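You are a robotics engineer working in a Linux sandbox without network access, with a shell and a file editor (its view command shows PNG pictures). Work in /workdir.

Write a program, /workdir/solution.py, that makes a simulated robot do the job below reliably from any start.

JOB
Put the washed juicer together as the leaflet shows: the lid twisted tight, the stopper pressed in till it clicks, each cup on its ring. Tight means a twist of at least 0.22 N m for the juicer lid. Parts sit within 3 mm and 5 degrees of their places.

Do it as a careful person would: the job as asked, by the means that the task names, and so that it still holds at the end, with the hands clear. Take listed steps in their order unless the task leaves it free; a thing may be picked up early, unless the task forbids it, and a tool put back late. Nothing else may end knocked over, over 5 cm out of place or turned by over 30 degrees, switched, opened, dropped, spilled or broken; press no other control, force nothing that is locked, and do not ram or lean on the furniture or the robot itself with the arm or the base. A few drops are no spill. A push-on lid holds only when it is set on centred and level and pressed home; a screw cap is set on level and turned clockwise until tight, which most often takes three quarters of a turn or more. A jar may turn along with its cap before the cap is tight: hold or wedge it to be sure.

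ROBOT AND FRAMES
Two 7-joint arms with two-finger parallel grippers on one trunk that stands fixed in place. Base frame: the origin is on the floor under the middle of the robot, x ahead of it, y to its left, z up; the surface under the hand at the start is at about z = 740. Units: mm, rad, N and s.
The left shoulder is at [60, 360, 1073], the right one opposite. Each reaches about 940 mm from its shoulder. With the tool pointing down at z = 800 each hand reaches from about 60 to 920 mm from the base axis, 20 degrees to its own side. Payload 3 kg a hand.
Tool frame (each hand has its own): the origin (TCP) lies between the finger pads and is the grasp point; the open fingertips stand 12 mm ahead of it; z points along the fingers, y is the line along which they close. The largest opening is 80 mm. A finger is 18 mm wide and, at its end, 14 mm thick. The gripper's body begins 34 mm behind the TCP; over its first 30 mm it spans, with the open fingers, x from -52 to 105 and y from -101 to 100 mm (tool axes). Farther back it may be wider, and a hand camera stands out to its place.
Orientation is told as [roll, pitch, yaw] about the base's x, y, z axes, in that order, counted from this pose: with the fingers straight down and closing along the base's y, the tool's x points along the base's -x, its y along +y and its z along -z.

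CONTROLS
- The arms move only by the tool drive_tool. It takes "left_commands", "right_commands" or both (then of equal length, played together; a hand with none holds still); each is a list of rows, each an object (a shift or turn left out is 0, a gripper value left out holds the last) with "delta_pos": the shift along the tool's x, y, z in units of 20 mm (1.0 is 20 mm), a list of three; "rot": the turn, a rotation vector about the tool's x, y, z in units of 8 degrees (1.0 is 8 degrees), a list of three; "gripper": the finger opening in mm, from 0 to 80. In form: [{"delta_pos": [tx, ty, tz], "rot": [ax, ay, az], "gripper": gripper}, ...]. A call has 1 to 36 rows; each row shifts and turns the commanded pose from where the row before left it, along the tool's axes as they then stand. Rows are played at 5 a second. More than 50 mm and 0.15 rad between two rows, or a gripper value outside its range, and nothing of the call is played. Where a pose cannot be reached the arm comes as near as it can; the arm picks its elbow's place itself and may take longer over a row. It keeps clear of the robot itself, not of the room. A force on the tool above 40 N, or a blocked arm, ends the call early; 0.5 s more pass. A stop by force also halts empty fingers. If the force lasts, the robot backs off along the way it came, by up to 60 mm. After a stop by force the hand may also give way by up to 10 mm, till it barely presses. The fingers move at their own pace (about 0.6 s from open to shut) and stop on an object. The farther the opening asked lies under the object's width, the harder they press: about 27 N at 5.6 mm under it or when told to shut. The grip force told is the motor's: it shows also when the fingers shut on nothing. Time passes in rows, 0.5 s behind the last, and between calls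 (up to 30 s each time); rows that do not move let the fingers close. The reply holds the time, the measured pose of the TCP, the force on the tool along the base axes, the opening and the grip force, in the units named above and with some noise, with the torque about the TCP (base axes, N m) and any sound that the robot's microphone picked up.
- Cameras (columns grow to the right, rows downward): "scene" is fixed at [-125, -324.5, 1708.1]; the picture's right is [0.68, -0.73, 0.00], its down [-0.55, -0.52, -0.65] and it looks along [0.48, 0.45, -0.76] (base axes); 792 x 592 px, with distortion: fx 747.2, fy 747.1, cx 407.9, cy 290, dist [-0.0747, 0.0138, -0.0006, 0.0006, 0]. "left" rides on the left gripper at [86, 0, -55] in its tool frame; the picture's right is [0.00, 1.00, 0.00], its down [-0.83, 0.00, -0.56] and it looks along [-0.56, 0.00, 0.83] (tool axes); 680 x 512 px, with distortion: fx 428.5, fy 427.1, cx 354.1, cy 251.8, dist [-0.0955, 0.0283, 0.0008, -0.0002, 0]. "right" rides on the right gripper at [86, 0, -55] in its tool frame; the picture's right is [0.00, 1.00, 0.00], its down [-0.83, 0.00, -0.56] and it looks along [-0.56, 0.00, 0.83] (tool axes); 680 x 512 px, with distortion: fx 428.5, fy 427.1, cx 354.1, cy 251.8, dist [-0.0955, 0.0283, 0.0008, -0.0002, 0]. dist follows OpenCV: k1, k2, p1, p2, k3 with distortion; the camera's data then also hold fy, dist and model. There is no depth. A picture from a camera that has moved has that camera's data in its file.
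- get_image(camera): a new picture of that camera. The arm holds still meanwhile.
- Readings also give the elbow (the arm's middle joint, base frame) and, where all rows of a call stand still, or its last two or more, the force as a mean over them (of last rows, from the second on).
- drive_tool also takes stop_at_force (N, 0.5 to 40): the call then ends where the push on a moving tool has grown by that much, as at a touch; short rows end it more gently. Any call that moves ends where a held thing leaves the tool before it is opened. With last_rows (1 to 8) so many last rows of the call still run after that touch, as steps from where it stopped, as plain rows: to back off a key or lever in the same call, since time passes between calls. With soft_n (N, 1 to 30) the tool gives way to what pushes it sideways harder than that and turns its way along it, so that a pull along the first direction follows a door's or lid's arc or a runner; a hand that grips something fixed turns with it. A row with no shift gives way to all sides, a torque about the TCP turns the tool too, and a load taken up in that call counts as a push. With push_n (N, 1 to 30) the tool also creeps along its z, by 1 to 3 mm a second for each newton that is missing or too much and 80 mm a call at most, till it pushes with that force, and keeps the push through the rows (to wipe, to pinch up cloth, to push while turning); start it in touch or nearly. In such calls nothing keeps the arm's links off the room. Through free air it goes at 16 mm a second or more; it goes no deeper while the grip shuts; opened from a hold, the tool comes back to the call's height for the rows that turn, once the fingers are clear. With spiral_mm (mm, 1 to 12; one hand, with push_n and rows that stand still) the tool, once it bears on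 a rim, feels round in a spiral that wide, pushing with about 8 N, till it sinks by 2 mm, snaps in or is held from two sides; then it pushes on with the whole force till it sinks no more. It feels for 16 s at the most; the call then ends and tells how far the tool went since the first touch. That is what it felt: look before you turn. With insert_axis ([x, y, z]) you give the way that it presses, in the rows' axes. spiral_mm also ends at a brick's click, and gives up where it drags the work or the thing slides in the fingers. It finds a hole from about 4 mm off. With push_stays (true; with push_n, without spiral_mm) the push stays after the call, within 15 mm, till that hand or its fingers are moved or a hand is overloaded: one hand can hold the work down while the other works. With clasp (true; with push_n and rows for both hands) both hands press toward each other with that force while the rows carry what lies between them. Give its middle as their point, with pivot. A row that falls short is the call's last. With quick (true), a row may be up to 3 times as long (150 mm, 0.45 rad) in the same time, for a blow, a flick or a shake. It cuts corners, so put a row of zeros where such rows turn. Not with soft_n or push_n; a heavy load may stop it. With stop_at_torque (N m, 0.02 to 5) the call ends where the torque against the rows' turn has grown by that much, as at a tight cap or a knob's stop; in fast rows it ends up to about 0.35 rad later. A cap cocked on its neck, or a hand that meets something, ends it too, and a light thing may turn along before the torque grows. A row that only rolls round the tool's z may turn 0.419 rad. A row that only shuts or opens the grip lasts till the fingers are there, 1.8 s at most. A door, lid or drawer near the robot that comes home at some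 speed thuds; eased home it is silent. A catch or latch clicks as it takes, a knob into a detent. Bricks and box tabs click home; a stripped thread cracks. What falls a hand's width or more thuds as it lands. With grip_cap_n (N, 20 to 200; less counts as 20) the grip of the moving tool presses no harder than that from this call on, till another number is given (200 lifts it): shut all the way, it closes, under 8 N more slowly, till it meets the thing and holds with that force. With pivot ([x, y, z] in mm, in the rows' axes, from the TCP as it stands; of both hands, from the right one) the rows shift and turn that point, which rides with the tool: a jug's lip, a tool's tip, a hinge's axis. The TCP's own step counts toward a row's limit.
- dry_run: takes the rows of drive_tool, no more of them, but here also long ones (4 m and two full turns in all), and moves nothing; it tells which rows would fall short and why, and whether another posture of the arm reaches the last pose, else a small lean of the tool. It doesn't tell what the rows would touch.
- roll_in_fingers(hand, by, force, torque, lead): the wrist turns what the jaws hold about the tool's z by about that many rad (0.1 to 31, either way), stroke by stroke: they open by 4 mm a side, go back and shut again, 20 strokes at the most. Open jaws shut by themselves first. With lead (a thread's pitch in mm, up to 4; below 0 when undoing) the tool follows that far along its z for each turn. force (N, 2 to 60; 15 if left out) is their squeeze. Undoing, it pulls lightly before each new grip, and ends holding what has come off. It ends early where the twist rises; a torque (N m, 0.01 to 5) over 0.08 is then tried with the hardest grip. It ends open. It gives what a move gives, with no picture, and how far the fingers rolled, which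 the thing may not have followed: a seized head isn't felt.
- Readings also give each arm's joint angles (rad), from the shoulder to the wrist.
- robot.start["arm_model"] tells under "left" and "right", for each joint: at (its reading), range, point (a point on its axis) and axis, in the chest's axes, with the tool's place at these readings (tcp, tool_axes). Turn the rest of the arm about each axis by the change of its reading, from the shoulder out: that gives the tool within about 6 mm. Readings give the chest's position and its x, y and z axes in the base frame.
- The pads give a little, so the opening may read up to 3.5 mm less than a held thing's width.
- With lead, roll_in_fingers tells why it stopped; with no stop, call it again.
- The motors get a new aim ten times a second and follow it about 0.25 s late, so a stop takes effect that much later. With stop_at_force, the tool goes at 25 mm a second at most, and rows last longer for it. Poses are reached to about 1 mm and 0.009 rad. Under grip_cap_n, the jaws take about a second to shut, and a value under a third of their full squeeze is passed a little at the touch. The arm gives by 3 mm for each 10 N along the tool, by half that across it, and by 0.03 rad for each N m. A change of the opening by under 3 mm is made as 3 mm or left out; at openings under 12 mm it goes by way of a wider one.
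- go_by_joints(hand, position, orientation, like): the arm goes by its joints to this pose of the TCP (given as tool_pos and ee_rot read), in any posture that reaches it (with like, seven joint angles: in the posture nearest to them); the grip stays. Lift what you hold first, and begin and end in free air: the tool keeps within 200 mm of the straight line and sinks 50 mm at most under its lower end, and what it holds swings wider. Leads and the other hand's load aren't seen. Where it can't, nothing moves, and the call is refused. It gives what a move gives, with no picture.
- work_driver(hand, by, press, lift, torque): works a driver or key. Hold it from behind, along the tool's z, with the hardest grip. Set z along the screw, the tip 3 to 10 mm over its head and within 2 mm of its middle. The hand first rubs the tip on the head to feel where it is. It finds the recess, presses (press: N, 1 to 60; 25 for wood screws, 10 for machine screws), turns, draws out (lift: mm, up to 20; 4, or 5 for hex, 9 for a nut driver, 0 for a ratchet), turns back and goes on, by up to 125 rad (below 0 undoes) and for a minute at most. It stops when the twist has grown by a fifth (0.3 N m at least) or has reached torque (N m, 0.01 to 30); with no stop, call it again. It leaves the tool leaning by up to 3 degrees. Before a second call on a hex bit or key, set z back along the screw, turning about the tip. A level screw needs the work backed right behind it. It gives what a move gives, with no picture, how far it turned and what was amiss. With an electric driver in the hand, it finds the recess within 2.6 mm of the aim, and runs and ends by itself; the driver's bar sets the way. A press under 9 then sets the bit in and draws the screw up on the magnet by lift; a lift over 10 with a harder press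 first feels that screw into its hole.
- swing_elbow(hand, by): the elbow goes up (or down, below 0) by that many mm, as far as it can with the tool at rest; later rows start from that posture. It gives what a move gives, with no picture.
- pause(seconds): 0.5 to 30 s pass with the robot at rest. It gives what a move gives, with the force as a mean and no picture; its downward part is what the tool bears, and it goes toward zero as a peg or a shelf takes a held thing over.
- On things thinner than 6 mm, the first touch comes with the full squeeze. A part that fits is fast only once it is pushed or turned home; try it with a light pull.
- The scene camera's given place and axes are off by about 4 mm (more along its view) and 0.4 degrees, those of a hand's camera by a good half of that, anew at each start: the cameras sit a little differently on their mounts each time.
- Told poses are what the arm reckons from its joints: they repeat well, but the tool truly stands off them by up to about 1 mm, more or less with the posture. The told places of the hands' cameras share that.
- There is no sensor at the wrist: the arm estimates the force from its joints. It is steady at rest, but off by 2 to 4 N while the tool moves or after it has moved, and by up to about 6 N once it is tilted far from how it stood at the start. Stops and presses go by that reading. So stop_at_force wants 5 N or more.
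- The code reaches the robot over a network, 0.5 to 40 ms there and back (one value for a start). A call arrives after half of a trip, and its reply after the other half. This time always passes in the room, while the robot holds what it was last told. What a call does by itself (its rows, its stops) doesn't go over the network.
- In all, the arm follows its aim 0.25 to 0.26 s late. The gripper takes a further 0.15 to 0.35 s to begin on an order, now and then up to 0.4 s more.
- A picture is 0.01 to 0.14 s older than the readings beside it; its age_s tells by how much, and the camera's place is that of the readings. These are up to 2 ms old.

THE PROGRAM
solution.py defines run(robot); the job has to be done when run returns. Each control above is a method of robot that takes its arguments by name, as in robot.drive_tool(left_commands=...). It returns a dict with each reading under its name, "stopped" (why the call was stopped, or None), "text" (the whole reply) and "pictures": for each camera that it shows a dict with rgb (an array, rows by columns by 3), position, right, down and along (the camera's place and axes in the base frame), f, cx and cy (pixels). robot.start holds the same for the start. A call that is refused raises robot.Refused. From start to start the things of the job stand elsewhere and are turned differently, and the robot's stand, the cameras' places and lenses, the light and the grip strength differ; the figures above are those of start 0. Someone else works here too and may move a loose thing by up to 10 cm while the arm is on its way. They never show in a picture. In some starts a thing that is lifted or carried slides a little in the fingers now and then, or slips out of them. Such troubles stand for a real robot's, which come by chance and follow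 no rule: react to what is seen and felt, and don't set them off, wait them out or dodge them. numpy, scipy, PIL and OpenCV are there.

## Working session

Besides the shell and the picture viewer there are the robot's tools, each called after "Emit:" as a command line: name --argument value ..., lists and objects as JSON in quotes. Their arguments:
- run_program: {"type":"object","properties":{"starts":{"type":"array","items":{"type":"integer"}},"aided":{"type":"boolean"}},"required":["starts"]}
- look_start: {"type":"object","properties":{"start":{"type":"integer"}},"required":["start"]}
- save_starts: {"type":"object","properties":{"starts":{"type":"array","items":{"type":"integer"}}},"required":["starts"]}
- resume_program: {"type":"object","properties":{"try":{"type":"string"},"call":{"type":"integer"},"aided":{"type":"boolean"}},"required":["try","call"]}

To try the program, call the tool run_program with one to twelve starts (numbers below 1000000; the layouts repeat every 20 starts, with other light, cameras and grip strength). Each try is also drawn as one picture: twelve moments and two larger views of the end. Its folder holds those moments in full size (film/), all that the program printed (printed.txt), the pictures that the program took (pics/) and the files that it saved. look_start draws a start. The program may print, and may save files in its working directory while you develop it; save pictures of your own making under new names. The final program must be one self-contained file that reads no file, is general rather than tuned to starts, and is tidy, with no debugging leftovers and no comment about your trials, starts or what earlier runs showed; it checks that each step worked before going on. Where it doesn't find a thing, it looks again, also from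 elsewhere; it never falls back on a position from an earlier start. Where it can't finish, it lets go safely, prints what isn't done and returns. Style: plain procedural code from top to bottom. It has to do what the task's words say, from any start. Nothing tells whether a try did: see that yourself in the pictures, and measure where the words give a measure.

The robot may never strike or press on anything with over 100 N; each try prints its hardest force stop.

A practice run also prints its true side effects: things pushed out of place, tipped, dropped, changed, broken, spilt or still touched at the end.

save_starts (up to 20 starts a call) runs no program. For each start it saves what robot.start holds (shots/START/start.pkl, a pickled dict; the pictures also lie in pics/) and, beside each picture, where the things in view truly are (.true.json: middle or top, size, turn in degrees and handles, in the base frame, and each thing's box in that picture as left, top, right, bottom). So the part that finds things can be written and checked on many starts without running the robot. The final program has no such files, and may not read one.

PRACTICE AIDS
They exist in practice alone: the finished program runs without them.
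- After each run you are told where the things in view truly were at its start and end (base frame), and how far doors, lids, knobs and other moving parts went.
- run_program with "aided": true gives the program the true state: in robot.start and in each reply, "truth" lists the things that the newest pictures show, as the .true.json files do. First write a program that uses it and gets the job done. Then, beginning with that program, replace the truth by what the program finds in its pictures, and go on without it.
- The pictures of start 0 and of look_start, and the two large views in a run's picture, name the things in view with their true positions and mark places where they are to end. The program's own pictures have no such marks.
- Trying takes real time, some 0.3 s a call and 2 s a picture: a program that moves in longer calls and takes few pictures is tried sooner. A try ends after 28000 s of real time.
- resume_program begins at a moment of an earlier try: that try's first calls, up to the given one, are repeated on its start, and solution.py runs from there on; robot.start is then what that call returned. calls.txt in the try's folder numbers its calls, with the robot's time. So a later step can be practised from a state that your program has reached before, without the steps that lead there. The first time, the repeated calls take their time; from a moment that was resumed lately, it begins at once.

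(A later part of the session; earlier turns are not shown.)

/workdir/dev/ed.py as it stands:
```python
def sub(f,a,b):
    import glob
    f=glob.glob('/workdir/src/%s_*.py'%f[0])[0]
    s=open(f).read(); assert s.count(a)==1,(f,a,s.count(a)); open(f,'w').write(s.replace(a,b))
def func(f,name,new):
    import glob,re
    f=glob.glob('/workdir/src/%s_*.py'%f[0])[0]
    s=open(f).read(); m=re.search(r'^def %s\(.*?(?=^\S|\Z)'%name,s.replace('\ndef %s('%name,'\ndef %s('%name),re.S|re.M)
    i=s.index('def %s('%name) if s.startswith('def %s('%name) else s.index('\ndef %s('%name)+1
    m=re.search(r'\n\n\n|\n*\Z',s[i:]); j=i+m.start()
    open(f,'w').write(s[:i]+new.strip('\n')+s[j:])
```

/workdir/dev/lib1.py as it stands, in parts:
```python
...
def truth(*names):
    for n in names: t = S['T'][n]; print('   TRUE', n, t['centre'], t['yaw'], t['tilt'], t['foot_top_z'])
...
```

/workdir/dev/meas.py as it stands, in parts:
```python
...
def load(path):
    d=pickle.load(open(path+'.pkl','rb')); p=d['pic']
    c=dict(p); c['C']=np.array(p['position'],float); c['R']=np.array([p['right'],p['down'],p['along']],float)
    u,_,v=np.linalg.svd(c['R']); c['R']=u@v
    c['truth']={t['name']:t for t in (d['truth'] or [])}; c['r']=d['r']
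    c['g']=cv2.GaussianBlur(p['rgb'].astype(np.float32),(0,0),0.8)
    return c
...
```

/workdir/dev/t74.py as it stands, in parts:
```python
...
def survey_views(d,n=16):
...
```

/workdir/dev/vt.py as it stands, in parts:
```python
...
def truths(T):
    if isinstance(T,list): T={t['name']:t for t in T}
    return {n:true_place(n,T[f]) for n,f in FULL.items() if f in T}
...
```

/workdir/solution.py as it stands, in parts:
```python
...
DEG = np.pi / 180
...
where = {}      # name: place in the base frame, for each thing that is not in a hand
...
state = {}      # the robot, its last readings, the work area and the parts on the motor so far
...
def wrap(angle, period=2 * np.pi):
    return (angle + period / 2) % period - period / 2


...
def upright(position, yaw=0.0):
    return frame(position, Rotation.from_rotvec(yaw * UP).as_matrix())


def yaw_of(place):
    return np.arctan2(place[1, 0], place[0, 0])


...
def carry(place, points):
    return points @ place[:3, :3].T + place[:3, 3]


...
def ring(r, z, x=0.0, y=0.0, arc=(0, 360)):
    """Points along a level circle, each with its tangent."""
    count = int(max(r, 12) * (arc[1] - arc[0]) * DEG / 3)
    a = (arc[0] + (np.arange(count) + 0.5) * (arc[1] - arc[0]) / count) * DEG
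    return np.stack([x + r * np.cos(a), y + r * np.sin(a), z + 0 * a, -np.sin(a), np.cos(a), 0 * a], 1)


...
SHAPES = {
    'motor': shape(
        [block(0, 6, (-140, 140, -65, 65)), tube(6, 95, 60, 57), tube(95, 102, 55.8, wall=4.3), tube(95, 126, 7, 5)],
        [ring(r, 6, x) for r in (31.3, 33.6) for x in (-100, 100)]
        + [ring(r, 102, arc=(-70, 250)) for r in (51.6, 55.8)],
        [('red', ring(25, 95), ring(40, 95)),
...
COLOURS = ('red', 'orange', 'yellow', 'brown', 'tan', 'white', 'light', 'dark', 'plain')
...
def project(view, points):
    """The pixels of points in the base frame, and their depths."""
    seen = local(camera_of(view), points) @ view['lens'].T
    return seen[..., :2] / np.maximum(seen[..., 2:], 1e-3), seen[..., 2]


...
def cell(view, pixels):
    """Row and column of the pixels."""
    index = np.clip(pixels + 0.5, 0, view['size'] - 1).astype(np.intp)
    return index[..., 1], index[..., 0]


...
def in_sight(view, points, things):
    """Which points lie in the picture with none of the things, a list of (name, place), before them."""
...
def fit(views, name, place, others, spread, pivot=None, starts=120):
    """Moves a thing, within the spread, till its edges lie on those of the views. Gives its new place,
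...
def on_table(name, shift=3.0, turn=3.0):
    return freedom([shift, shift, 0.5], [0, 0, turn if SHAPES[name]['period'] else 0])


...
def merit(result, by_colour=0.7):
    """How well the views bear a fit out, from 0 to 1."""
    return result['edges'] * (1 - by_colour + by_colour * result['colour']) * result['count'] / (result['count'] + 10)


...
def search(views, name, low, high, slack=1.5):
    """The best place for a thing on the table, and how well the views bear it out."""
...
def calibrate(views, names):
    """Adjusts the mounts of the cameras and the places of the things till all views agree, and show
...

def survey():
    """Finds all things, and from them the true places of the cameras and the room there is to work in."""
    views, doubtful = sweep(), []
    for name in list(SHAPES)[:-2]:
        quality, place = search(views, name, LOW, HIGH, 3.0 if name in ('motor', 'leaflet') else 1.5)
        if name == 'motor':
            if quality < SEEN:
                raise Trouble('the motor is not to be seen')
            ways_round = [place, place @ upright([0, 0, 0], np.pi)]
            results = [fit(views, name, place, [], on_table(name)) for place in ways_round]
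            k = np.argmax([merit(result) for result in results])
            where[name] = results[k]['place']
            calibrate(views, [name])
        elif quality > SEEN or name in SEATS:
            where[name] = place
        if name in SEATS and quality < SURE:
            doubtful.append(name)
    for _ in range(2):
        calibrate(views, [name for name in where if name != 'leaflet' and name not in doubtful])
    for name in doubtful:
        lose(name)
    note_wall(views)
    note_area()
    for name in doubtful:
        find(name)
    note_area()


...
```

```bash
cd /workdir/dev; export OMP_NUM_THREADS=1 OPENBLAS_NUM_THREADS=1; cat > _e.py <<'E'
from ed import *
sub('g','''            ways_round = [place, place @ upright([0, 0, 0], np.pi)]
            results = [fit(views, name, place, [], on_table(name)) for place in ways_round]
            k = np.argmax([merit(result) for result in results])
            where[name] = results[k]['place']
            calibrate(views, [name])
''','''            where[name] = fit(views, name, place, [], on_table(name))['place']
            calibrate(views, [name])
            ways_round = [where[name], where[name] @ upright([0, 0, 0], np.pi)]
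            where[name] = max(ways_round, key=lambda way: red_at_notch(views, way))
''')
sub('g','''def survey():''','''def red_at_notch(views, place):
    """Tells which way round the motor stands: its red top shows through the notch in its dark rim."""
    spots = carry(place, ring(53.6, 99, arc=(258, 282))[:, :3])
    shown = np.concatenate([view['colours'][cell(view, project(view, spots)[0])][in_sight(view, spots, [])]
                            for view in views])
    return (shown >> COLOURS.index('red') & 1).sum() / (len(shown) + 1)


def survey():''')
E
python _e.py; cat > t77.py <<'E'
"""whole survey on saved pictures"""
from t74 import *
import vt,re
exec(''.join(open(f).read() for f in sorted(glob.glob('/workdir/src/[e-z]_*.py'))), vars(vt))
G=vars(vt)
runs=sorted(sum([glob.glob('/workdir/runs/%s*'%p) for p in sys.argv[1].split()],[]),reverse=True)
for d in runs:
    s=int(re.search(r'start(\d+)',d).group(1)); T=truths(pickle.load(open('/workdir/data/%d/truth.pkl'%(20+s%20),'rb')))
    views=survey_views(d); t=time.time(); lost=[]
    state.update(area=(470,-470,900),wall=np.inf,built=['motor'],lost={})
    G['sweep']=lambda:views
    def find(n): lost.append(n); where[n]=T[n]; del state['lost'][n]
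    G['find']=find; G['survey']()
    wall={0:702,1:652,2:602,3:602,4:550,5:552,6:552,7:602,8:652,9:602,10:550,11:602,12:602,13:552,14:552,15:602,16:552,17:552,18:600,19:602}[s%20]
    bad=[]
    for n in T:
        if n not in where: bad.append(n+' missing'); continue
        e=np.linalg.norm((where[n]-T[n])[:2,3]); p=SHAPES[n]['period']; y=abs(wrap(yaw_of(where[n])-yaw_of(T[n]),p))/DEG if p else 0
        if e>(12 if n=='leaflet' else 3) or y>3: bad.append('%s %.0fmm %.0fdeg'%(n,e,y))
    print(d[-12:],s%20,'wall %+d'%(state['wall']-wall),'doubt',lost,'BAD' if bad else '',bad,'%.0fs'%(time.time()-t),flush=True)
E
(python t77.py "051_start263 051_start260" > /tmp/v0.txt 2>&1 &); python t77.py "050_start257 048_start253" ; sleep 8; cat /tmp/v0.txt; cd ..; python dev/build.py final; awk 'length>120' solution.py | wc -l
```

```text
050_start257 17 wall -10 doubt ['stopper', 'juice cup']  [] 75s
048_start253 13 wall -10 doubt []  [] 63s
051_start263 3 wall -10 doubt ['auger']  [] 62s
051_start260 0 wall -11 doubt []  [] 63s
1925 lines
0
```

```bash
cd /workdir; cp solution.py solution_052.py; rm -rf src_052; cp -r src src_052; cd dev; export OMP_NUM_THREADS=1 OPENBLAS_NUM_THREADS=1; nohup nice -n 19 timeout 2100 python t77.py "051 050 048 047 046" > /tmp/v1.txt 2>&1 &
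```

```text
(no output)
```

Emit:
run_program --starts '[283,266,267,268,269,270]'

```text
start 283: the program ran to its end; ended at 843 s after 634 calls; force stops 0; side effects: none; picture: runs/052_start283/film.png
truly, at the start (base frame, mm): juicer motor middle [518.0, 47.0, 803.0], turned -88.0 degrees; juicer bowl middle [595.0, 347.0, 765.0], turned -85.0 degrees; shaft seal middle [317.0, 69.0, 746.0], turned -78.0 degrees; sweeper cage middle [412.0, 297.0, 767.0], turned -90.0 degrees; juice strainer middle [455.0, 407.0, 772.0], turned 174.0 degrees; juicer auger middle [476.0, -350.0, 777.0], turned -97.0 degrees; feed hopper middle [642.0, -343.0, 762.0], turned -63.0 degrees; food pusher middle [480.0, -262.0, 784.0], turned 22.0 degrees; pulp gate middle [740.0, -212.0, 756.0], turned 28.0 degrees; juice cup middle [564.0, 513.0, 778.0], turned 70.0 degrees; pulp cup middle [606.0, -158.0, 778.0], turned -52.0 degrees; juicer lid middle [333.0, -154.0, 787.0], turned 96.0 degrees; spout stopper middle [625.0, 106.0, 752.0], turned 138.0 degrees; stopper block middle [385.0, 50.0, 749.0], turned -90.0 degrees; juicer leaflet middle [806.0, 56.0, 873.0], turned -91.0 degrees
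truly, at the end (base frame, mm): juicer motor middle [518.0, 47.0, 803.0], turned -88.0 degrees; juicer bowl middle [513.0, 50.0, 860.0], turned -88.0 degrees; sweeper cage middle [517.0, 48.0, 866.0], turned -12.0 degrees; juice strainer middle [517.0, 49.0, 871.0], turned -139.0 degrees; juicer auger middle [518.0, 47.0, 885.0], turned -93.0 degrees; feed hopper middle [516.0, 48.0, 980.0], turned -105.0 degrees; food pusher middle [516.0, 47.0, 971.0], turned 23.0 degrees; pulp gate middle [520.0, -34.0, 864.0], turned 92.0 degrees; juice cup middle [515.0, 146.0, 785.0], turned -167.0 degrees; pulp cup middle [521.0, -54.0, 785.0], turned -80.0 degrees; juicer lid middle [517.0, 47.0, 922.0], turned -82.0 degrees; spout stopper middle [514.0, 136.0, 865.0], turned -175.0 degrees
Trouble: the cage is not where it was
The juicer is put together.

start 266: the program ran to its end; ended at 776 s after 606 calls; force stops 0; side effects: none; picture: runs/052_start266/film.png
truly, at the start (base frame, mm): juicer motor middle [528.0, -15.0, 803.0], turned -89.0 degrees; juicer bowl middle [575.0, 343.0, 765.0], turned -94.0 degrees; shaft seal middle [311.0, 234.0, 746.0], turned -86.0 degrees; sweeper cage middle [348.0, 129.0, 767.0], turned 160.0 degrees; juice strainer middle [398.0, 384.0, 772.0], turned 111.0 degrees; juicer auger middle [387.0, -130.0, 777.0], turned 84.0 degrees; feed hopper middle [459.0, -422.0, 762.0], turned 94.0 degrees; food pusher middle [375.0, -230.0, 784.0], turned -73.0 degrees; pulp gate middle [630.0, -98.0, 756.0], turned -168.0 degrees; juice cup middle [608.0, 499.0, 778.0], turned -8.0 degrees; pulp cup middle [480.0, -236.0, 778.0], turned -57.0 degrees; juicer lid middle [598.0, -266.0, 787.0], turned 83.0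 degrees; spout stopper middle [290.0, 2.0, 752.0], turned -96.0 degrees; juicer leaflet middle [772.0, 40.0, 873.0], turned -94.0 degrees; stopper block middle [385.0, 0.0, 749.0], turned -90.0 degrees
truly, at the end (base frame, mm): juicer motor middle [528.0, -15.0, 803.0], turned -89.0 degrees; juicer bowl middle [523.0, -12.0, 860.0], turned -90.0 degrees; sweeper cage middle [527.0, -15.0, 866.0], turned 144.0 degrees; juice strainer middle [527.0, -15.0, 871.0], turned -172.0 degrees; juicer auger middle [527.0, -15.0, 885.0], turned 87.0 degrees; feed hopper middle [526.0, -15.0, 980.0], turned 156.0 degrees; food pusher middle [526.0, -16.0, 972.0], turned -73.0 degrees; pulp gate middle [528.0, -97.0, 864.0], turned -90.0 degrees; juice cup middle [527.0, 85.0, 785.0], turned 143.0 degrees; pulp cup middle [529.0, -115.0, 785.0], turned -131.0 degrees; juicer lid middle [527.0, -15.0, 922.0], turned -96.0 degrees; spout stopper middle [527.0, 73.0, 865.0], turned 56.0 degrees
The juicer is put together.

start 267: the program ran to its end; ended at 898 s after 733 calls; force stops 0; side effects: none; picture: runs/052_start267/film.png
truly, at the start (base frame, mm): juicer motor middle [512.0, 45.0, 803.0], turned -92.0 degrees; juicer bowl middle [597.0, 325.0, 765.0], turned -112.0 degrees; shaft seal middle [334.0, -54.0, 746.0], turned -166.0 degrees; sweeper cage middle [343.0, 191.0, 767.0], turned -141.0 degrees; juice strainer middle [447.0, 358.0, 772.0], turned 84.0 degrees; juicer auger middle [320.0, -417.0, 777.0], turned 59.0 degrees; feed hopper middle [616.0, -390.0, 762.0], turned 175.0 degrees; food pusher middle [464.0, -340.0, 784.0], turned -124.0 degrees; pulp gate middle [388.0, -14.0, 756.0], turned 179.0 degrees; juice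 cup middle [418.0, 493.0, 778.0], turned 52.0 degrees; pulp cup middle [426.0, -224.0, 778.0], turned -53.0 degrees; juicer lid middle [555.0, -222.0, 787.0], turned 88.0 degrees; spout stopper middle [624.0, 18.0, 752.0], turned 166.0 degrees; juicer leaflet middle [768.0, -74.0, 873.0], turned -92.0 degrees; stopper block middle [385.0, 50.0, 749.0], turned -90.0 degrees
truly, at the end (base frame, mm): juicer motor middle [512.0, 45.0, 803.0], turned -92.0 degrees; juicer bowl middle [507.0, 48.0, 860.0], turned -92.0 degrees; sweeper cage middle [511.0, 44.0, 866.0], turned 171.0 degrees; juice strainer middle [511.0, 44.0, 871.0], turned 155.0 degrees; juicer auger middle [511.0, 45.0, 885.0], turned -28.0 degrees; feed hopper middle [510.0, 45.0, 980.0], turned -113.0 degrees; food pusher middle [510.0, 45.0, 971.0], turned -126.0 degrees; pulp gate middle [508.0, -37.0, 864.0], turned 87.0 degrees; juice cup middle [516.0, 144.0, 785.0], turned -175.0 degrees; pulp cup middle [508.0, -55.0, 785.0], turned -131.0 degrees; juicer lid middle [511.0, 45.0, 922.0], turned -94.0 degrees; spout stopper middle [514.0, 133.0, 865.0], turned 136.0 degrees
Trouble: the seal is not in the left hand
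Trouble: the seal is not in the left hand
The juicer is put together.

start 268: the program ran to its end; ended at 1034 s after 821 calls; force stops 0; side effects: none; picture: runs/052_start268/film.png
truly, at the start (base frame, mm): juicer motor middle [655.0, 97.0, 803.0], turned -88.0 degrees; juicer bowl middle [821.0, 393.0, 765.0], turned 0.0 degrees; shaft seal middle [479.0, 172.0, 746.0], turned -111.0 degrees; sweeper cage middle [538.0, 336.0, 767.0], turned -156.0 degrees; juice strainer middle [409.0, 536.0, 772.0], turned 94.0 degrees; juicer auger middle [489.0, -52.0, 777.0], turned 144.0 degrees; feed hopper middle [670.0, -340.0, 762.0], turned -155.0 degrees; food pusher middle [531.0, -148.0, 784.0], turned -12.0 degrees; pulp gate middle [415.0, 186.0, 756.0], turned -77.0 degrees; juice cup middle [542.0, 489.0, 778.0], turned 154.0 degrees; pulp cup middle [512.0, -338.0, 778.0], turned 75.0 degrees; juicer lid middle [653.0, -164.0, 787.0], turned 78.0 degrees; spout stopper middle [539.0, 43.0, 752.0], turned -1.0 degrees; stopper block middle [485.0, 100.0, 749.0], turned -90.0 degrees; juicer leaflet middle [906.0, 41.0, 873.0], turned -84.0 degrees
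truly, at the end (base frame, mm): juicer motor middle [655.0, 97.0, 803.0], turned -88.0 degrees; juicer bowl middle [651.0, 100.0, 860.0], turned -89.0 degrees; sweeper cage middle [656.0, 99.0, 866.0], turned -95.0 degrees; juice strainer middle [655.0, 98.0, 871.0], turned 24.0 degrees; juicer auger middle [655.0, 97.0, 885.0], turned 148.0 degrees; feed hopper middle [655.0, 98.0, 980.0], turned -155.0 degrees; food pusher middle [655.0, 97.0, 971.0], turned -9.0 degrees; pulp gate middle [656.0, 16.0, 864.0], turned 92.0 degrees; juice cup middle [653.0, 197.0, 785.0], turned -85.0 degrees; pulp cup middle [659.0, -3.0, 785.0], turned 2.0 degrees; juicer lid middle [655.0, 98.0, 922.0], turned -101.0 degrees; spout stopper middle [654.0, 186.0, 865.0], turned -119.0 degrees
Trouble: the cage is not where it was
Trouble: the gate is not in the right hand
Trouble: the gate is not in the left hand
The juicer is put together.

start 269: the program ran to its end; ended at 791 s after 614 calls; force stops 0; side effects: none; picture: runs/052_start269/film.png
truly, at the start (base frame, mm): juicer motor middle [697.0, 72.0, 803.0], turned -76.0 degrees; juicer bowl middle [831.0, 360.0, 765.0], turned 114.0 degrees; shaft seal middle [468.0, 16.0, 746.0], turned -164.0 degrees; sweeper cage middle [568.0, 375.0, 767.0], turned 175.0 degrees; juice strainer middle [459.0, 152.0, 772.0], turned -151.0 degrees; juicer auger middle [536.0, -112.0, 777.0], turned -163.0 degrees; feed hopper middle [861.0, -346.0, 762.0], turned 118.0 degrees; food pusher middle [504.0, -245.0, 784.0], turned 131.0 degrees; pulp gate middle [545.0, 207.0, 756.0], turned 97.0 degrees; juice cup middle [644.0, 495.0, 778.0], turned 156.0 degrees; pulp cup middle [608.0, -332.0, 778.0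], turned 34.0 degrees; juicer lid middle [678.0, -171.0, 787.0], turned 2.0 degrees; spout stopper middle [662.0, 264.0, 752.0], turned 1.0 degrees; stopper block middle [535.0, 50.0, 749.0], turned -90.0 degrees
truly, at the end (base frame, mm): juicer motor middle [697.0, 72.0, 803.0], turned -76.0 degrees; juicer bowl middle [692.0, 74.0, 860.0], turned -76.0 degrees; sweeper cage middle [696.0, 72.0, 866.0], turned -141.0 degrees; juice strainer middle [696.0, 73.0, 871.0], turned 178.0 degrees; juicer auger middle [697.0, 72.0, 885.0], turned 173.0 degrees; feed hopper middle [697.0, 71.0, 980.0], turned 178.0 degrees; food pusher middle [697.0, 71.0, 971.0], turned 145.0 degrees; pulp gate middle [716.0, -7.0, 864.0], turned 103.0 degrees; juice cup middle [674.0, 168.0, 785.0], turned -55.0 degrees; pulp cup middle [722.0, -25.0, 785.0], turned -102.0 degrees; juicer lid middle [697.0, 72.0, 922.0], turned -164.0 degrees; spout stopper middle [675.0, 158.0, 865.0], turned 3.0 degrees
Trouble: the lid is not where it was
The juicer is put together.

start 270: the program ran to its end; ended at 1209 s after 873 calls; force stops 0; side effects: none; picture: runs/052_start270/film.png
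truly, at the start (base frame, mm): juicer motor middle [530.0, 7.0, 803.0], turned -89.0 degrees; juicer bowl middle [573.0, 289.0, 765.0], turned -87.0 degrees; shaft seal middle [311.0, 32.0, 746.0], turned 117.0 degrees; sweeper cage middle [337.0, 246.0, 767.0], turned 93.0 degrees; juice strainer middle [342.0, 380.0, 772.0], turned 44.0 degrees; juicer auger middle [348.0, -95.0, 777.0], turned 61.0 degrees; feed hopper middle [369.0, -196.0, 762.0], turned 178.0 degrees; food pusher middle [496.0, -426.0, 784.0], turned 33.0 degrees; pulp gate middle [636.0, 6.0, 756.0], turned -37.0 degrees; juice cup middle [527.0, 469.0, 778.0], turned -78.0 degrees; pulp cup middle [387.0, -446.0, 778.0], turned -82.0 degrees; juicer lid middle [514.0, -277.0, 787.0], turned 153.0 degrees; spout stopper middle [347.0, 85.0, 752.0], turned -12.0 degrees; juicer leaflet middle [767.0, 21.0, 873.0], turned -91.0 degrees; stopper block middle [385.0, 0.0, 749.0], turned -90.0 degrees
truly, at the end (base frame, mm): juicer motor middle [530.0, 7.0, 803.0], turned -89.0 degrees; juicer bowl middle [526.0, 11.0, 860.0], turned -89.0 degrees; sweeper cage middle [530.0, 9.0, 866.0], turned 46.0 degrees; juice strainer middle [530.0, 9.0, 871.0], turned -35.0 degrees; juicer auger middle [530.0, 7.0, 885.0], turned 155.0 degrees; feed hopper middle [529.0, 8.0, 980.0], turned 80.0 degrees; food pusher middle [529.0, 7.0, 971.0], turned 95.0 degrees; pulp gate middle [531.0, -74.0, 864.0], turned 91.0 degrees; juice cup middle [527.0, 107.0, 785.0], turned 43.0 degrees; pulp cup middle [531.0, -93.0, 785.0], turned 159.0 degrees; juicer lid middle [530.0, 8.0, 922.0], turned -26.0 degrees; spout stopper middle [528.0, 96.0, 865.0], turned 128.0 degrees
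Trouble: the auger is not in the right hand
Trouble: the left hand was stopped on its way
Trouble: the hopper is not where it was
The juicer is put together.
```

```bash
cd /workdir; cat /tmp/v1.txt; python - <<'E'
import cv2,glob,numpy as np
ims=[]
for s in (283,266,267,268,269,270):
    im=cv2.imread(sorted(glob.glob(f'runs/052_start{s}/film/*.png'))[-1])
    hsv=cv2.cvtColor(im,cv2.COLOR_BGR2HSV); m=((hsv[...,0]<6)|(hsv[...,0]>174))&(hsv[...,1]>140)&(hsv[...,2]>50)
    n,l,st,c=cv2.connectedComponentsWithStats(m.astype(np.uint8)); k=1+st[1:,4].argmax(); x,y=c[k].astype(int)
    im=cv2.copyMakeBorder(im,150,150,150,150,0)[y+150-130:y+150+70,x+150-100:x+150+100]
    im=cv2.resize(im,None,fx=2.4,fy=2.4,interpolation=cv2.INTER_CUBIC); cv2.putText(im,str(s),(5,22),0,0.7,(0,255,255),2); ims.append(im)
cv2.imwrite('pics/a.png',np.vstack([np.hstack(ims[:3]),np.hstack(ims[3:])]))
E
```

```text
051_start265 5 wall -12 doubt ['pusher', 'juice cup']  [] 56s
051_start264 4 wall -12 doubt ['pulp cup', 'juice cup']  [] 57s
051_start263 3 wall -10 doubt ['auger']  [] 141s
051_start262 2 wall -12 doubt ['pusher']  [] 179s
051_start261 1 wall -11 doubt []  [] 72s
051_start260 0 wall -11 doubt []  [] 67s
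050_start259 19 wall -10 doubt []  [] 76s
050_start258 18 wall -10 doubt ['auger', 'pusher']  [] 89s
050_start257 17 wall -9 doubt ['stopper']  [] 84s
050_start256 16 wall -11 doubt []  [] 91s
050_start255 15 wall -10 doubt ['juice cup']  [] 102s
050_start254 14 wall -12 doubt []  [] 93s
048_start253 13 wall -10 doubt []  [] 66s
048_start252 12 wall -10 doubt []  [] 62s
048_start251 11 wall -12 doubt []  [] 65s
048_start250 10 wall -11 doubt ['pusher'] BAD ['lid 3mm 0deg', 'pulp cup 4mm 0deg'] 75s
048_start249 9 wall -10 doubt []  [] 89s
048_start248 8 wall -12 doubt []  [] 73s
047_start247 7 wall -12 doubt ['auger', 'pulp cup', 'pusher']  [] 74s
047_start246 6 wall -10 doubt []  [] 109s
047_start245 5 wall -10 doubt []  [] 105s
047_start244 4 wall -6 doubt []  [] 107s
```

View /workdir/pics/a.png

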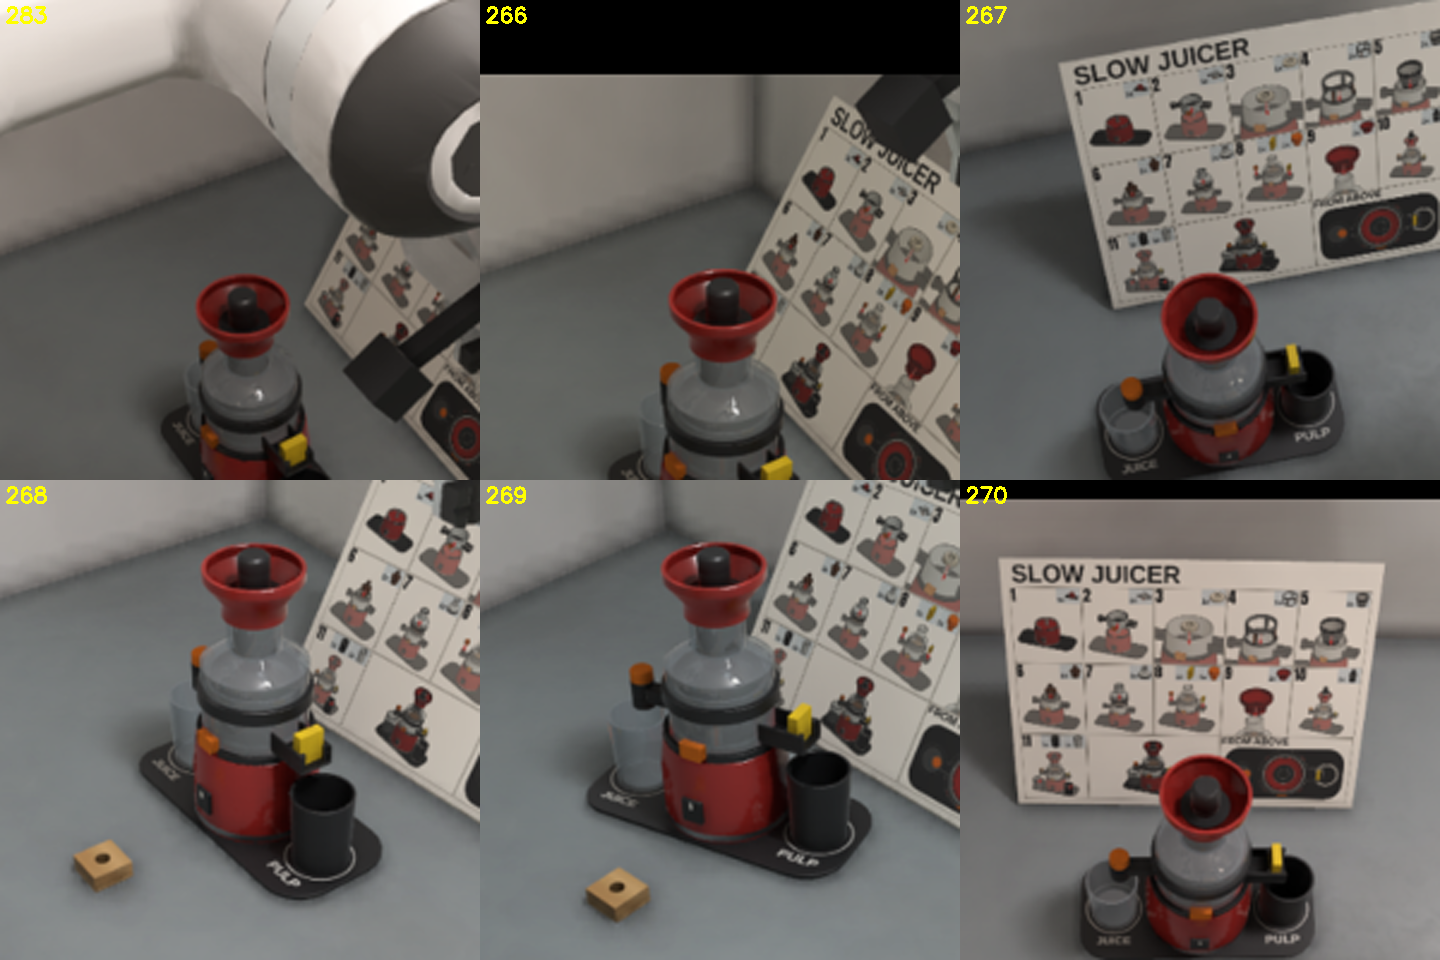

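Emit:
run_program --starts '[271,273,274,275,276,277]'

```text
start 271: the program ran to its end; ended at 947 s after 739 calls; force stops 0; side effects: none; picture: runs/053_start271/film.png
truly, at the start (base frame, mm): juicer motor middle [568.0, 36.0, 803.0], turned -91.0 degrees; juicer bowl middle [581.0, 318.0, 765.0], turned -72.0 degrees; shaft seal middle [372.0, 114.0, 746.0], turned 92.0 degrees; sweeper cage middle [395.0, 245.0, 767.0], turned -93.0 degrees; juice strainer middle [377.0, 491.0, 772.0], turned -93.0 degrees; juicer auger middle [370.0, -208.0, 777.0], turned 86.0 degrees; feed hopper middle [678.0, -346.0, 762.0], turned 167.0 degrees; food pusher middle [466.0, -181.0, 784.0], turned 32.0 degrees; pulp gate middle [665.0, 122.0, 756.0], turned -126.0 degrees; juice cup middle [497.0, 517.0, 778.0], turned 13.0 degrees; pulp cup middle [497.0, -353.0, 778.0], turned 30.0 degrees; juicer lid middle [619.0, -187.0, 787.0], turned -101.0 degrees; spout stopper middle [411.0, -33.0, 752.0], turned -171.0 degrees; stopper block middle [435.0, 50.0, 749.0], turned -90.0 degrees
truly, at the end (base frame, mm): juicer motor middle [568.0, 36.0, 803.0], turned -91.0 degrees; juicer bowl middle [563.0, 39.0, 860.0], turned -91.0 degrees; sweeper cage middle [567.0, 35.0, 866.0], turned -138.0 degrees; juice strainer middle [568.0, 36.0, 871.0], turned -175.0 degrees; juicer auger middle [568.0, 36.0, 885.0], turned 83.0 degrees; feed hopper middle [567.0, 36.0, 980.0], turned 121.0 degrees; food pusher middle [567.0, 36.0, 972.0], turned 34.0 degrees; pulp gate middle [566.0, -46.0, 864.0], turned -91.0 degrees; juice cup middle [569.0, 136.0, 785.0], turned 147.0 degrees; pulp cup middle [566.0, -63.0, 785.0], turned -46.0 degrees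; juicer lid middle [567.0, 36.0, 922.0], turned 78.0 degrees; spout stopper middle [568.0, 124.0, 865.0], turned -139.0 degrees
Trouble: the seal is not where it was
Trouble: the strainer is not in the left hand
Trouble: the gate is not in the right hand
Trouble: the pusher is not in the right hand
The juicer is put together.

start 273: the program ran to its end; ended at 898 s after 644 calls; force stops 0; side effects: none; picture: runs/053_start273/film.png
truly, at the start (base frame, mm): juicer motor middle [520.0, 0.0, 803.0], turned -90.0 degrees; juicer bowl middle [691.0, 330.0, 765.0], turned -174.0 degrees; shaft seal middle [323.0, 257.0, 746.0], turned -173.0 degrees; sweeper cage middle [483.0, 238.0, 767.0], turned -130.0 degrees; juice strainer middle [372.0, 415.0, 772.0], turned 128.0 degrees; juicer auger middle [339.0, 78.0, 777.0], turned 115.0 degrees; feed hopper middle [500.0, -383.0, 762.0], turned 110.0 degrees; food pusher middle [648.0, -377.0, 784.0], turned -26.0 degrees; pulp gate middle [304.0, 153.0, 756.0], turned -103.0 degrees; juice cup middle [503.0, 364.0, 778.0], turned -119.0 degrees; pulp cup middle [368.0, -144.0, 778.0], turned 175.0 degrees; juicer lid middle [526.0, -243.0, 787.0], turned -167.0 degrees; spout stopper middle [617.0, -74.0, 752.0], turned 102.0 degrees; stopper block middle [385.0, 0.0, 749.0], turned -90.0 degrees; juicer leaflet middle [773.0, 33.0, 873.0], turned -92.0 degrees
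truly, at the end (base frame, mm): juicer motor middle [520.0, 0.0, 803.0], turned -90.0 degrees; juicer bowl middle [516.0, 2.0, 860.0], turned -90.0 degrees; sweeper cage middle [519.0, 0.0, 866.0], turned -176.0 degrees; juice strainer middle [519.0, 0.0, 871.0], turned 68.0 degrees; juicer auger middle [520.0, 0.0, 885.0], turned 94.0 degrees; feed hopper middle [500.0, -383.0, 762.0], turned 110.0 degrees; food pusher middle [648.0, -377.0, 784.0], turned -26.0 degrees; pulp gate middle [520.0, -82.0, 864.0], turned 90.0 degrees; juice cup middle [503.0, 364.0, 778.0], turned -119.0 degrees; pulp cup middle [368.0, -144.0, 778.0], turned 175.0 degrees; juicer lid middle [520.0, 0.0, 922.0], turned 13.0 degrees; spout stopper middle [649.0, 13.0, 750.0], turned 123.0 degrees
Trouble: the stopper is not where it was
Trouble: no hand can get at the stopper
Trouble: no hand can get at the stopper
Trouble: no hand can get at the stopper
Trouble: no hand can get at the stopper
Trouble: no hand can get at the stopper
Trouble: no hand can get at the stopper
Trouble: no hand can get at the stopper
Trouble: no hand can get at the stopper
Not done: put the stopper on, press the stopper in, square the bowl, put the hopper on, put the pusher on, put the pulp cup on, put the juice cup on

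start 274: the program ran to its end; ended at 889 s after 659 calls; force stops 0; side effects: none; picture: runs/053_start274/film.png
truly, at the start (base frame, mm): juicer motor middle [596.0, -9.0, 803.0], turned -92.0 degrees; juicer bowl middle [688.0, 265.0, 765.0], turned -82.0 degrees; shaft seal middle [702.0, 88.0, 746.0], turned -89.0 degrees; sweeper cage middle [444.0, 267.0, 767.0], turned 85.0 degrees; juice strainer middle [476.0, 391.0, 772.0], turned -35.0 degrees; juicer auger middle [443.0, -148.0, 777.0], turned -7.0 degrees; feed hopper middle [772.0, -331.0, 762.0], turned -25.0 degrees; pulp gate middle [526.0, 159.0, 756.0], turned -98.0 degrees; juice cup middle [842.0, 355.0, 778.0], turned 23.0 degrees; pulp cup middle [553.0, -392.0, 778.0], turned -152.0 degrees; juicer lid middle [613.0, -252.0, 787.0], turned -136.0 degrees; spout stopper middle [558.0, 199.0, 752.0], turned -15.0 degrees; stopper block middle [485.0, 0.0, 749.0], turned -90.0 degrees
truly, at the end (base frame, mm): juicer motor middle [596.0, -9.0, 803.0], turned -92.0 degrees; juicer bowl middle [592.0, -6.0, 860.0], turned -92.0 degrees; sweeper cage middle [596.0, -9.0, 866.0], turned 146.0 degrees; juice strainer middle [596.0, -8.0, 871.0], turned -51.0 degrees; juicer auger middle [596.0, -9.0, 885.0], turned -30.0 degrees; feed hopper middle [596.0, -8.0, 980.0], turned 0.0 degrees; food pusher middle [595.0, -8.0, 971.0], turned 129.0 degrees; pulp gate middle [593.0, -91.0, 864.0], turned -92.0 degrees; juice cup middle [599.0, 91.0, 785.0], turned -92.0 degrees; pulp cup middle [594.0, -109.0, 785.0], turned 102.0 degrees; juicer lid middle [596.0, -9.0, 922.0], turned 42.0 degrees; spout stopper middle [598.0, 80.0, 865.0], turned -1.0 degrees
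Trouble: the strainer is not where it was
Trouble: the pulp cup is not in the right hand
Trouble: the juice cup is not in the left hand
The juicer is put together.

start 275: the program ran to its end; ended at 822 s after 630 calls; force stops 0; side effects: none; picture: runs/053_start275/film.png
truly, at the start (base frame, mm): juicer motor middle [512.0, 59.0, 803.0], turned -90.0 degrees; juicer bowl middle [568.0, 322.0, 765.0], turned -2.0 degrees; shaft seal middle [603.0, -125.0, 746.0], turned 74.0 degrees; sweeper cage middle [351.0, 298.0, 767.0], turned -47.0 degrees; juice strainer middle [446.0, 450.0, 772.0], turned 127.0 degrees; feed hopper middle [577.0, -359.0, 762.0], turned -142.0 degrees; food pusher middle [386.0, -60.0, 784.0], turned 165.0 degrees; pulp gate middle [408.0, -154.0, 756.0], turned 0.0 degrees; juice cup middle [662.0, 505.0, 778.0], turned 25.0 degrees; pulp cup middle [424.0, -333.0, 778.0], turned 97.0 degrees; juicer lid middle [489.0, -179.0, 787.0], turned 86.0 degrees; spout stopper middle [341.0, 132.0, 752.0], turned -141.0 degrees; stopper block middle [385.0, 50.0, 749.0], turned -90.0 degrees; juicer leaflet middle [792.0, 100.0, 873.0], turned -90.0 degrees
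truly, at the end (base frame, mm): juicer motor middle [512.0, 59.0, 803.0], turned -90.0 degrees; juicer bowl middle [507.0, 62.0, 860.0], turned -90.0 degrees; sweeper cage middle [510.0, 59.0, 866.0], turned -106.0 degrees; juice strainer middle [511.0, 59.0, 871.0], turned 68.0 degrees; juicer auger middle [511.0, 59.0, 885.0], turned 154.0 degrees; feed hopper middle [511.0, 59.0, 980.0], turned -111.0 degrees; food pusher middle [511.0, 59.0, 971.0], turned 165.0 degrees; pulp gate middle [511.0, -23.0, 864.0], turned -90.0 degrees; juice cup middle [511.0, 159.0, 785.0], turned -169.0 degrees; pulp cup middle [512.0, -42.0, 785.0], turned 22.0 degrees; juicer lid middle [511.0, 59.0, 922.0], turned -94.0 degrees; spout stopper middle [511.0, 148.0, 865.0], turned -77.0 degrees
Trouble: the hopper is not where it was
The juicer is put together.

start 276: the program ran to its end; ended at 869 s after 658 calls; force stops 0; side effects: none; picture: runs/053_start276/film.png
truly, at the start (base frame, mm): juicer motor middle [605.0, 7.0, 803.0], turned -93.0 degrees; juicer bowl middle [638.0, 302.0, 765.0], turned -93.0 degrees; shaft seal middle [733.0, -19.0, 746.0], turned 0.0 degrees; sweeper cage middle [479.0, 252.0, 767.0], turned -151.0 degrees; juice strainer middle [777.0, 427.0, 772.0], turned 17.0 degrees; juicer auger middle [430.0, -142.0, 777.0], turned 84.0 degrees; feed hopper middle [840.0, -284.0, 762.0], turned 9.0 degrees; food pusher middle [471.0, -244.0, 784.0], turned -120.0 degrees; pulp gate middle [410.0, 35.0, 756.0], turned -29.0 degrees; juice cup middle [460.0, 366.0, 778.0], turned 104.0 degrees; pulp cup middle [433.0, -391.0, 778.0], turned -161.0 degrees; juicer lid middle [631.0, -228.0, 787.0], turned -4.0 degrees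; spout stopper middle [472.0, 71.0, 752.0], turned 122.0 degrees; stopper block middle [485.0, 0.0, 749.0], turned -90.0 degrees; juicer leaflet middle [898.0, 54.0, 873.0], turned -96.0 degrees
truly, at the end (base frame, mm): juicer motor middle [605.0, 7.0, 803.0], turned -93.0 degrees; juicer bowl middle [600.0, 10.0, 860.0], turned -93.0 degrees; sweeper cage middle [604.0, 8.0, 866.0], turned -117.0 degrees; juice strainer middle [604.0, 8.0, 871.0], turned 44.0 degrees; juicer auger middle [605.0, 6.0, 885.0], turned 82.0 degrees; feed hopper middle [603.0, 7.0, 980.0], turned 16.0 degrees; food pusher middle [604.0, 7.0, 972.0], turned -124.0 degrees; pulp gate middle [599.0, -75.0, 864.0], turned -94.0 degrees; juice cup middle [610.0, 106.0, 785.0], turned -169.0 degrees; pulp cup middle [601.0, -93.0, 785.0], turned 94.0 degrees; juicer lid middle [604.0, 7.0, 922.0], turned 173.0 degrees; spout stopper middle [609.0, 95.0, 865.0], turned 16.0 degrees
Trouble: the cage is not in the left hand
Trouble: the hopper is not in the right hand
Trouble: the hopper is not in the right hand
The juicer is put together.

start 277: the program ran to its end; ended at 799 s after 654 calls; force stops 0; side effects: none; picture: runs/053_start277/film.png
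truly, at the start (base frame, mm): juicer motor middle [626.0, -43.0, 803.0], turned 100.0 degrees; juicer bowl middle [691.0, 247.0, 765.0], turned -84.0 degrees; shaft seal middle [508.0, 333.0, 746.0], turned -140.0 degrees; sweeper cage middle [559.0, 217.0, 767.0], turned 86.0 degrees; juice strainer middle [450.0, 119.0, 772.0], turned -86.0 degrees; juicer auger middle [437.0, -207.0, 777.0], turned 110.0 degrees; feed hopper middle [861.0, -362.0, 762.0], turned 70.0 degrees; food pusher middle [412.0, -5.0, 784.0], turned -86.0 degrees; pulp gate middle [418.0, -103.0, 756.0], turned -102.0 degrees; juice cup middle [573.0, 447.0, 778.0], turned -120.0 degrees; pulp cup middle [454.0, -382.0, 778.0], turned 178.0 degrees; juicer lid middle [591.0, -349.0, 787.0], turned -6.0 degrees; spout stopper middle [437.0, 218.0, 752.0], turned -64.0 degrees; stopper block middle [485.0, 0.0, 749.0], turned -90.0 degrees; juicer leaflet middle [907.0, -4.0, 873.0], turned -83.0 degrees
truly, at the end (base frame, mm): juicer motor middle [626.0, -43.0, 803.0], turned 100.0 degrees; juicer bowl middle [630.0, -45.0, 860.0], turned 100.0 degrees; sweeper cage middle [626.0, -44.0, 866.0], turned 127.0 degrees; juice strainer middle [627.0, -43.0, 871.0], turned -16.0 degrees; juicer auger middle [626.0, -43.0, 885.0], turned 104.0 degrees; feed hopper middle [626.0, -44.0, 980.0], turned -10.0 degrees; food pusher middle [626.0, -43.0, 972.0], turned -76.0 degrees; pulp gate middle [612.0, 37.0, 864.0], turned 100.0 degrees; juice cup middle [644.0, -141.0, 785.0], turned 145.0 degrees; pulp cup middle [610.0, 56.0, 785.0], turned -82.0 degrees; juicer lid middle [626.0, -43.0, 922.0], turned -176.0 degrees; spout stopper middle [641.0, -131.0, 865.0], turned 2.0 degrees
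The juicer is put together.
```

```bash
cd /workdir; ls runs/053_start273/pics | grep png | tr '\n' ' '; python - <<'E'
import cv2, numpy as np, json,glob,os
fs=sorted(glob.glob('runs/053_start273/pics/*.png'),key=lambda f:int(os.path.basename(f).split('_')[0]))
ims=[]
for f in fs[19:43]:
    im=cv2.imread(f); j=json.load(open(f[:-4]+'.json'))
    im=cv2.resize(im,None,fx=0.47,fy=0.47,interpolation=cv2.INTER_AREA); cv2.putText(im,os.path.basename(f)[:6]+' '+str(np.round(j['position'])),(3,14),0,0.45,(0,255,255),1); ims.append(im)
cv2.imwrite('pics/a.png',np.vstack([np.hstack(ims[i:i+6]) for i in range(0,24,6)]))
E
```

```text
000_left.png 000_right.png 000_scene.png 008_left.png 011_left.png 014_left.png 018_left.png 021_left.png 024_left.png 028_left.png 031_left.png 040_right.png 043_right.png 046_right.png 050_right.png 053_right.png 057_right.png 060_right.png 063_right.png 071_right.png 074_right.png 081_right.png 087_right.png 092_right.png 107_left.png 111_left.png 116_left.png 151_left.png 156_left.png 159_left.png 164_left.png 168_left.png 172_left.png 179_left.png 182_left.png 191_left.png 195_left.png 203_left.png 218_right.png 222_right.png 231_right.png 235_right.png 243_right.png 268_left.png 271_left.png 281_left.png 285_left.png 295_left.png 301_left.png 304_left.png 314_left.png 316_left.png 324_left.png 338_right.png 341_right.png 350_right.png 354_right.png 369_right.png 375_right.png 378_right.png 389_right.png 392_right.png 398_right.png 409_left.png 412_left.png 427_left.png 444_right.png 447_right.png 457_right.png 462_right.png 469_right.png 484_left.png 489_left.png 492_left.png 498_left.png 502_left.png 508_left.png 514_left.png 519_left.png 522_left.png 529_left.png 534_left.png 538_left.png 545_left.png 550_left.png 553_left.png 559_left.png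 564_left.png 568_left.png 575_left.png 580_left.png 583_left.png 589_left.png 594_left.png 598_left.png 605_left.png 610_left.png 613_left.png 619_left.png 624_left.png 628_left.png 635_left.png 640_left.png 643_left.png 649_left.png 653_left.png 658_left.png 665_left.png 670_left.png 673_left.png 679_left.png 684_left.png 688_left.png 
```

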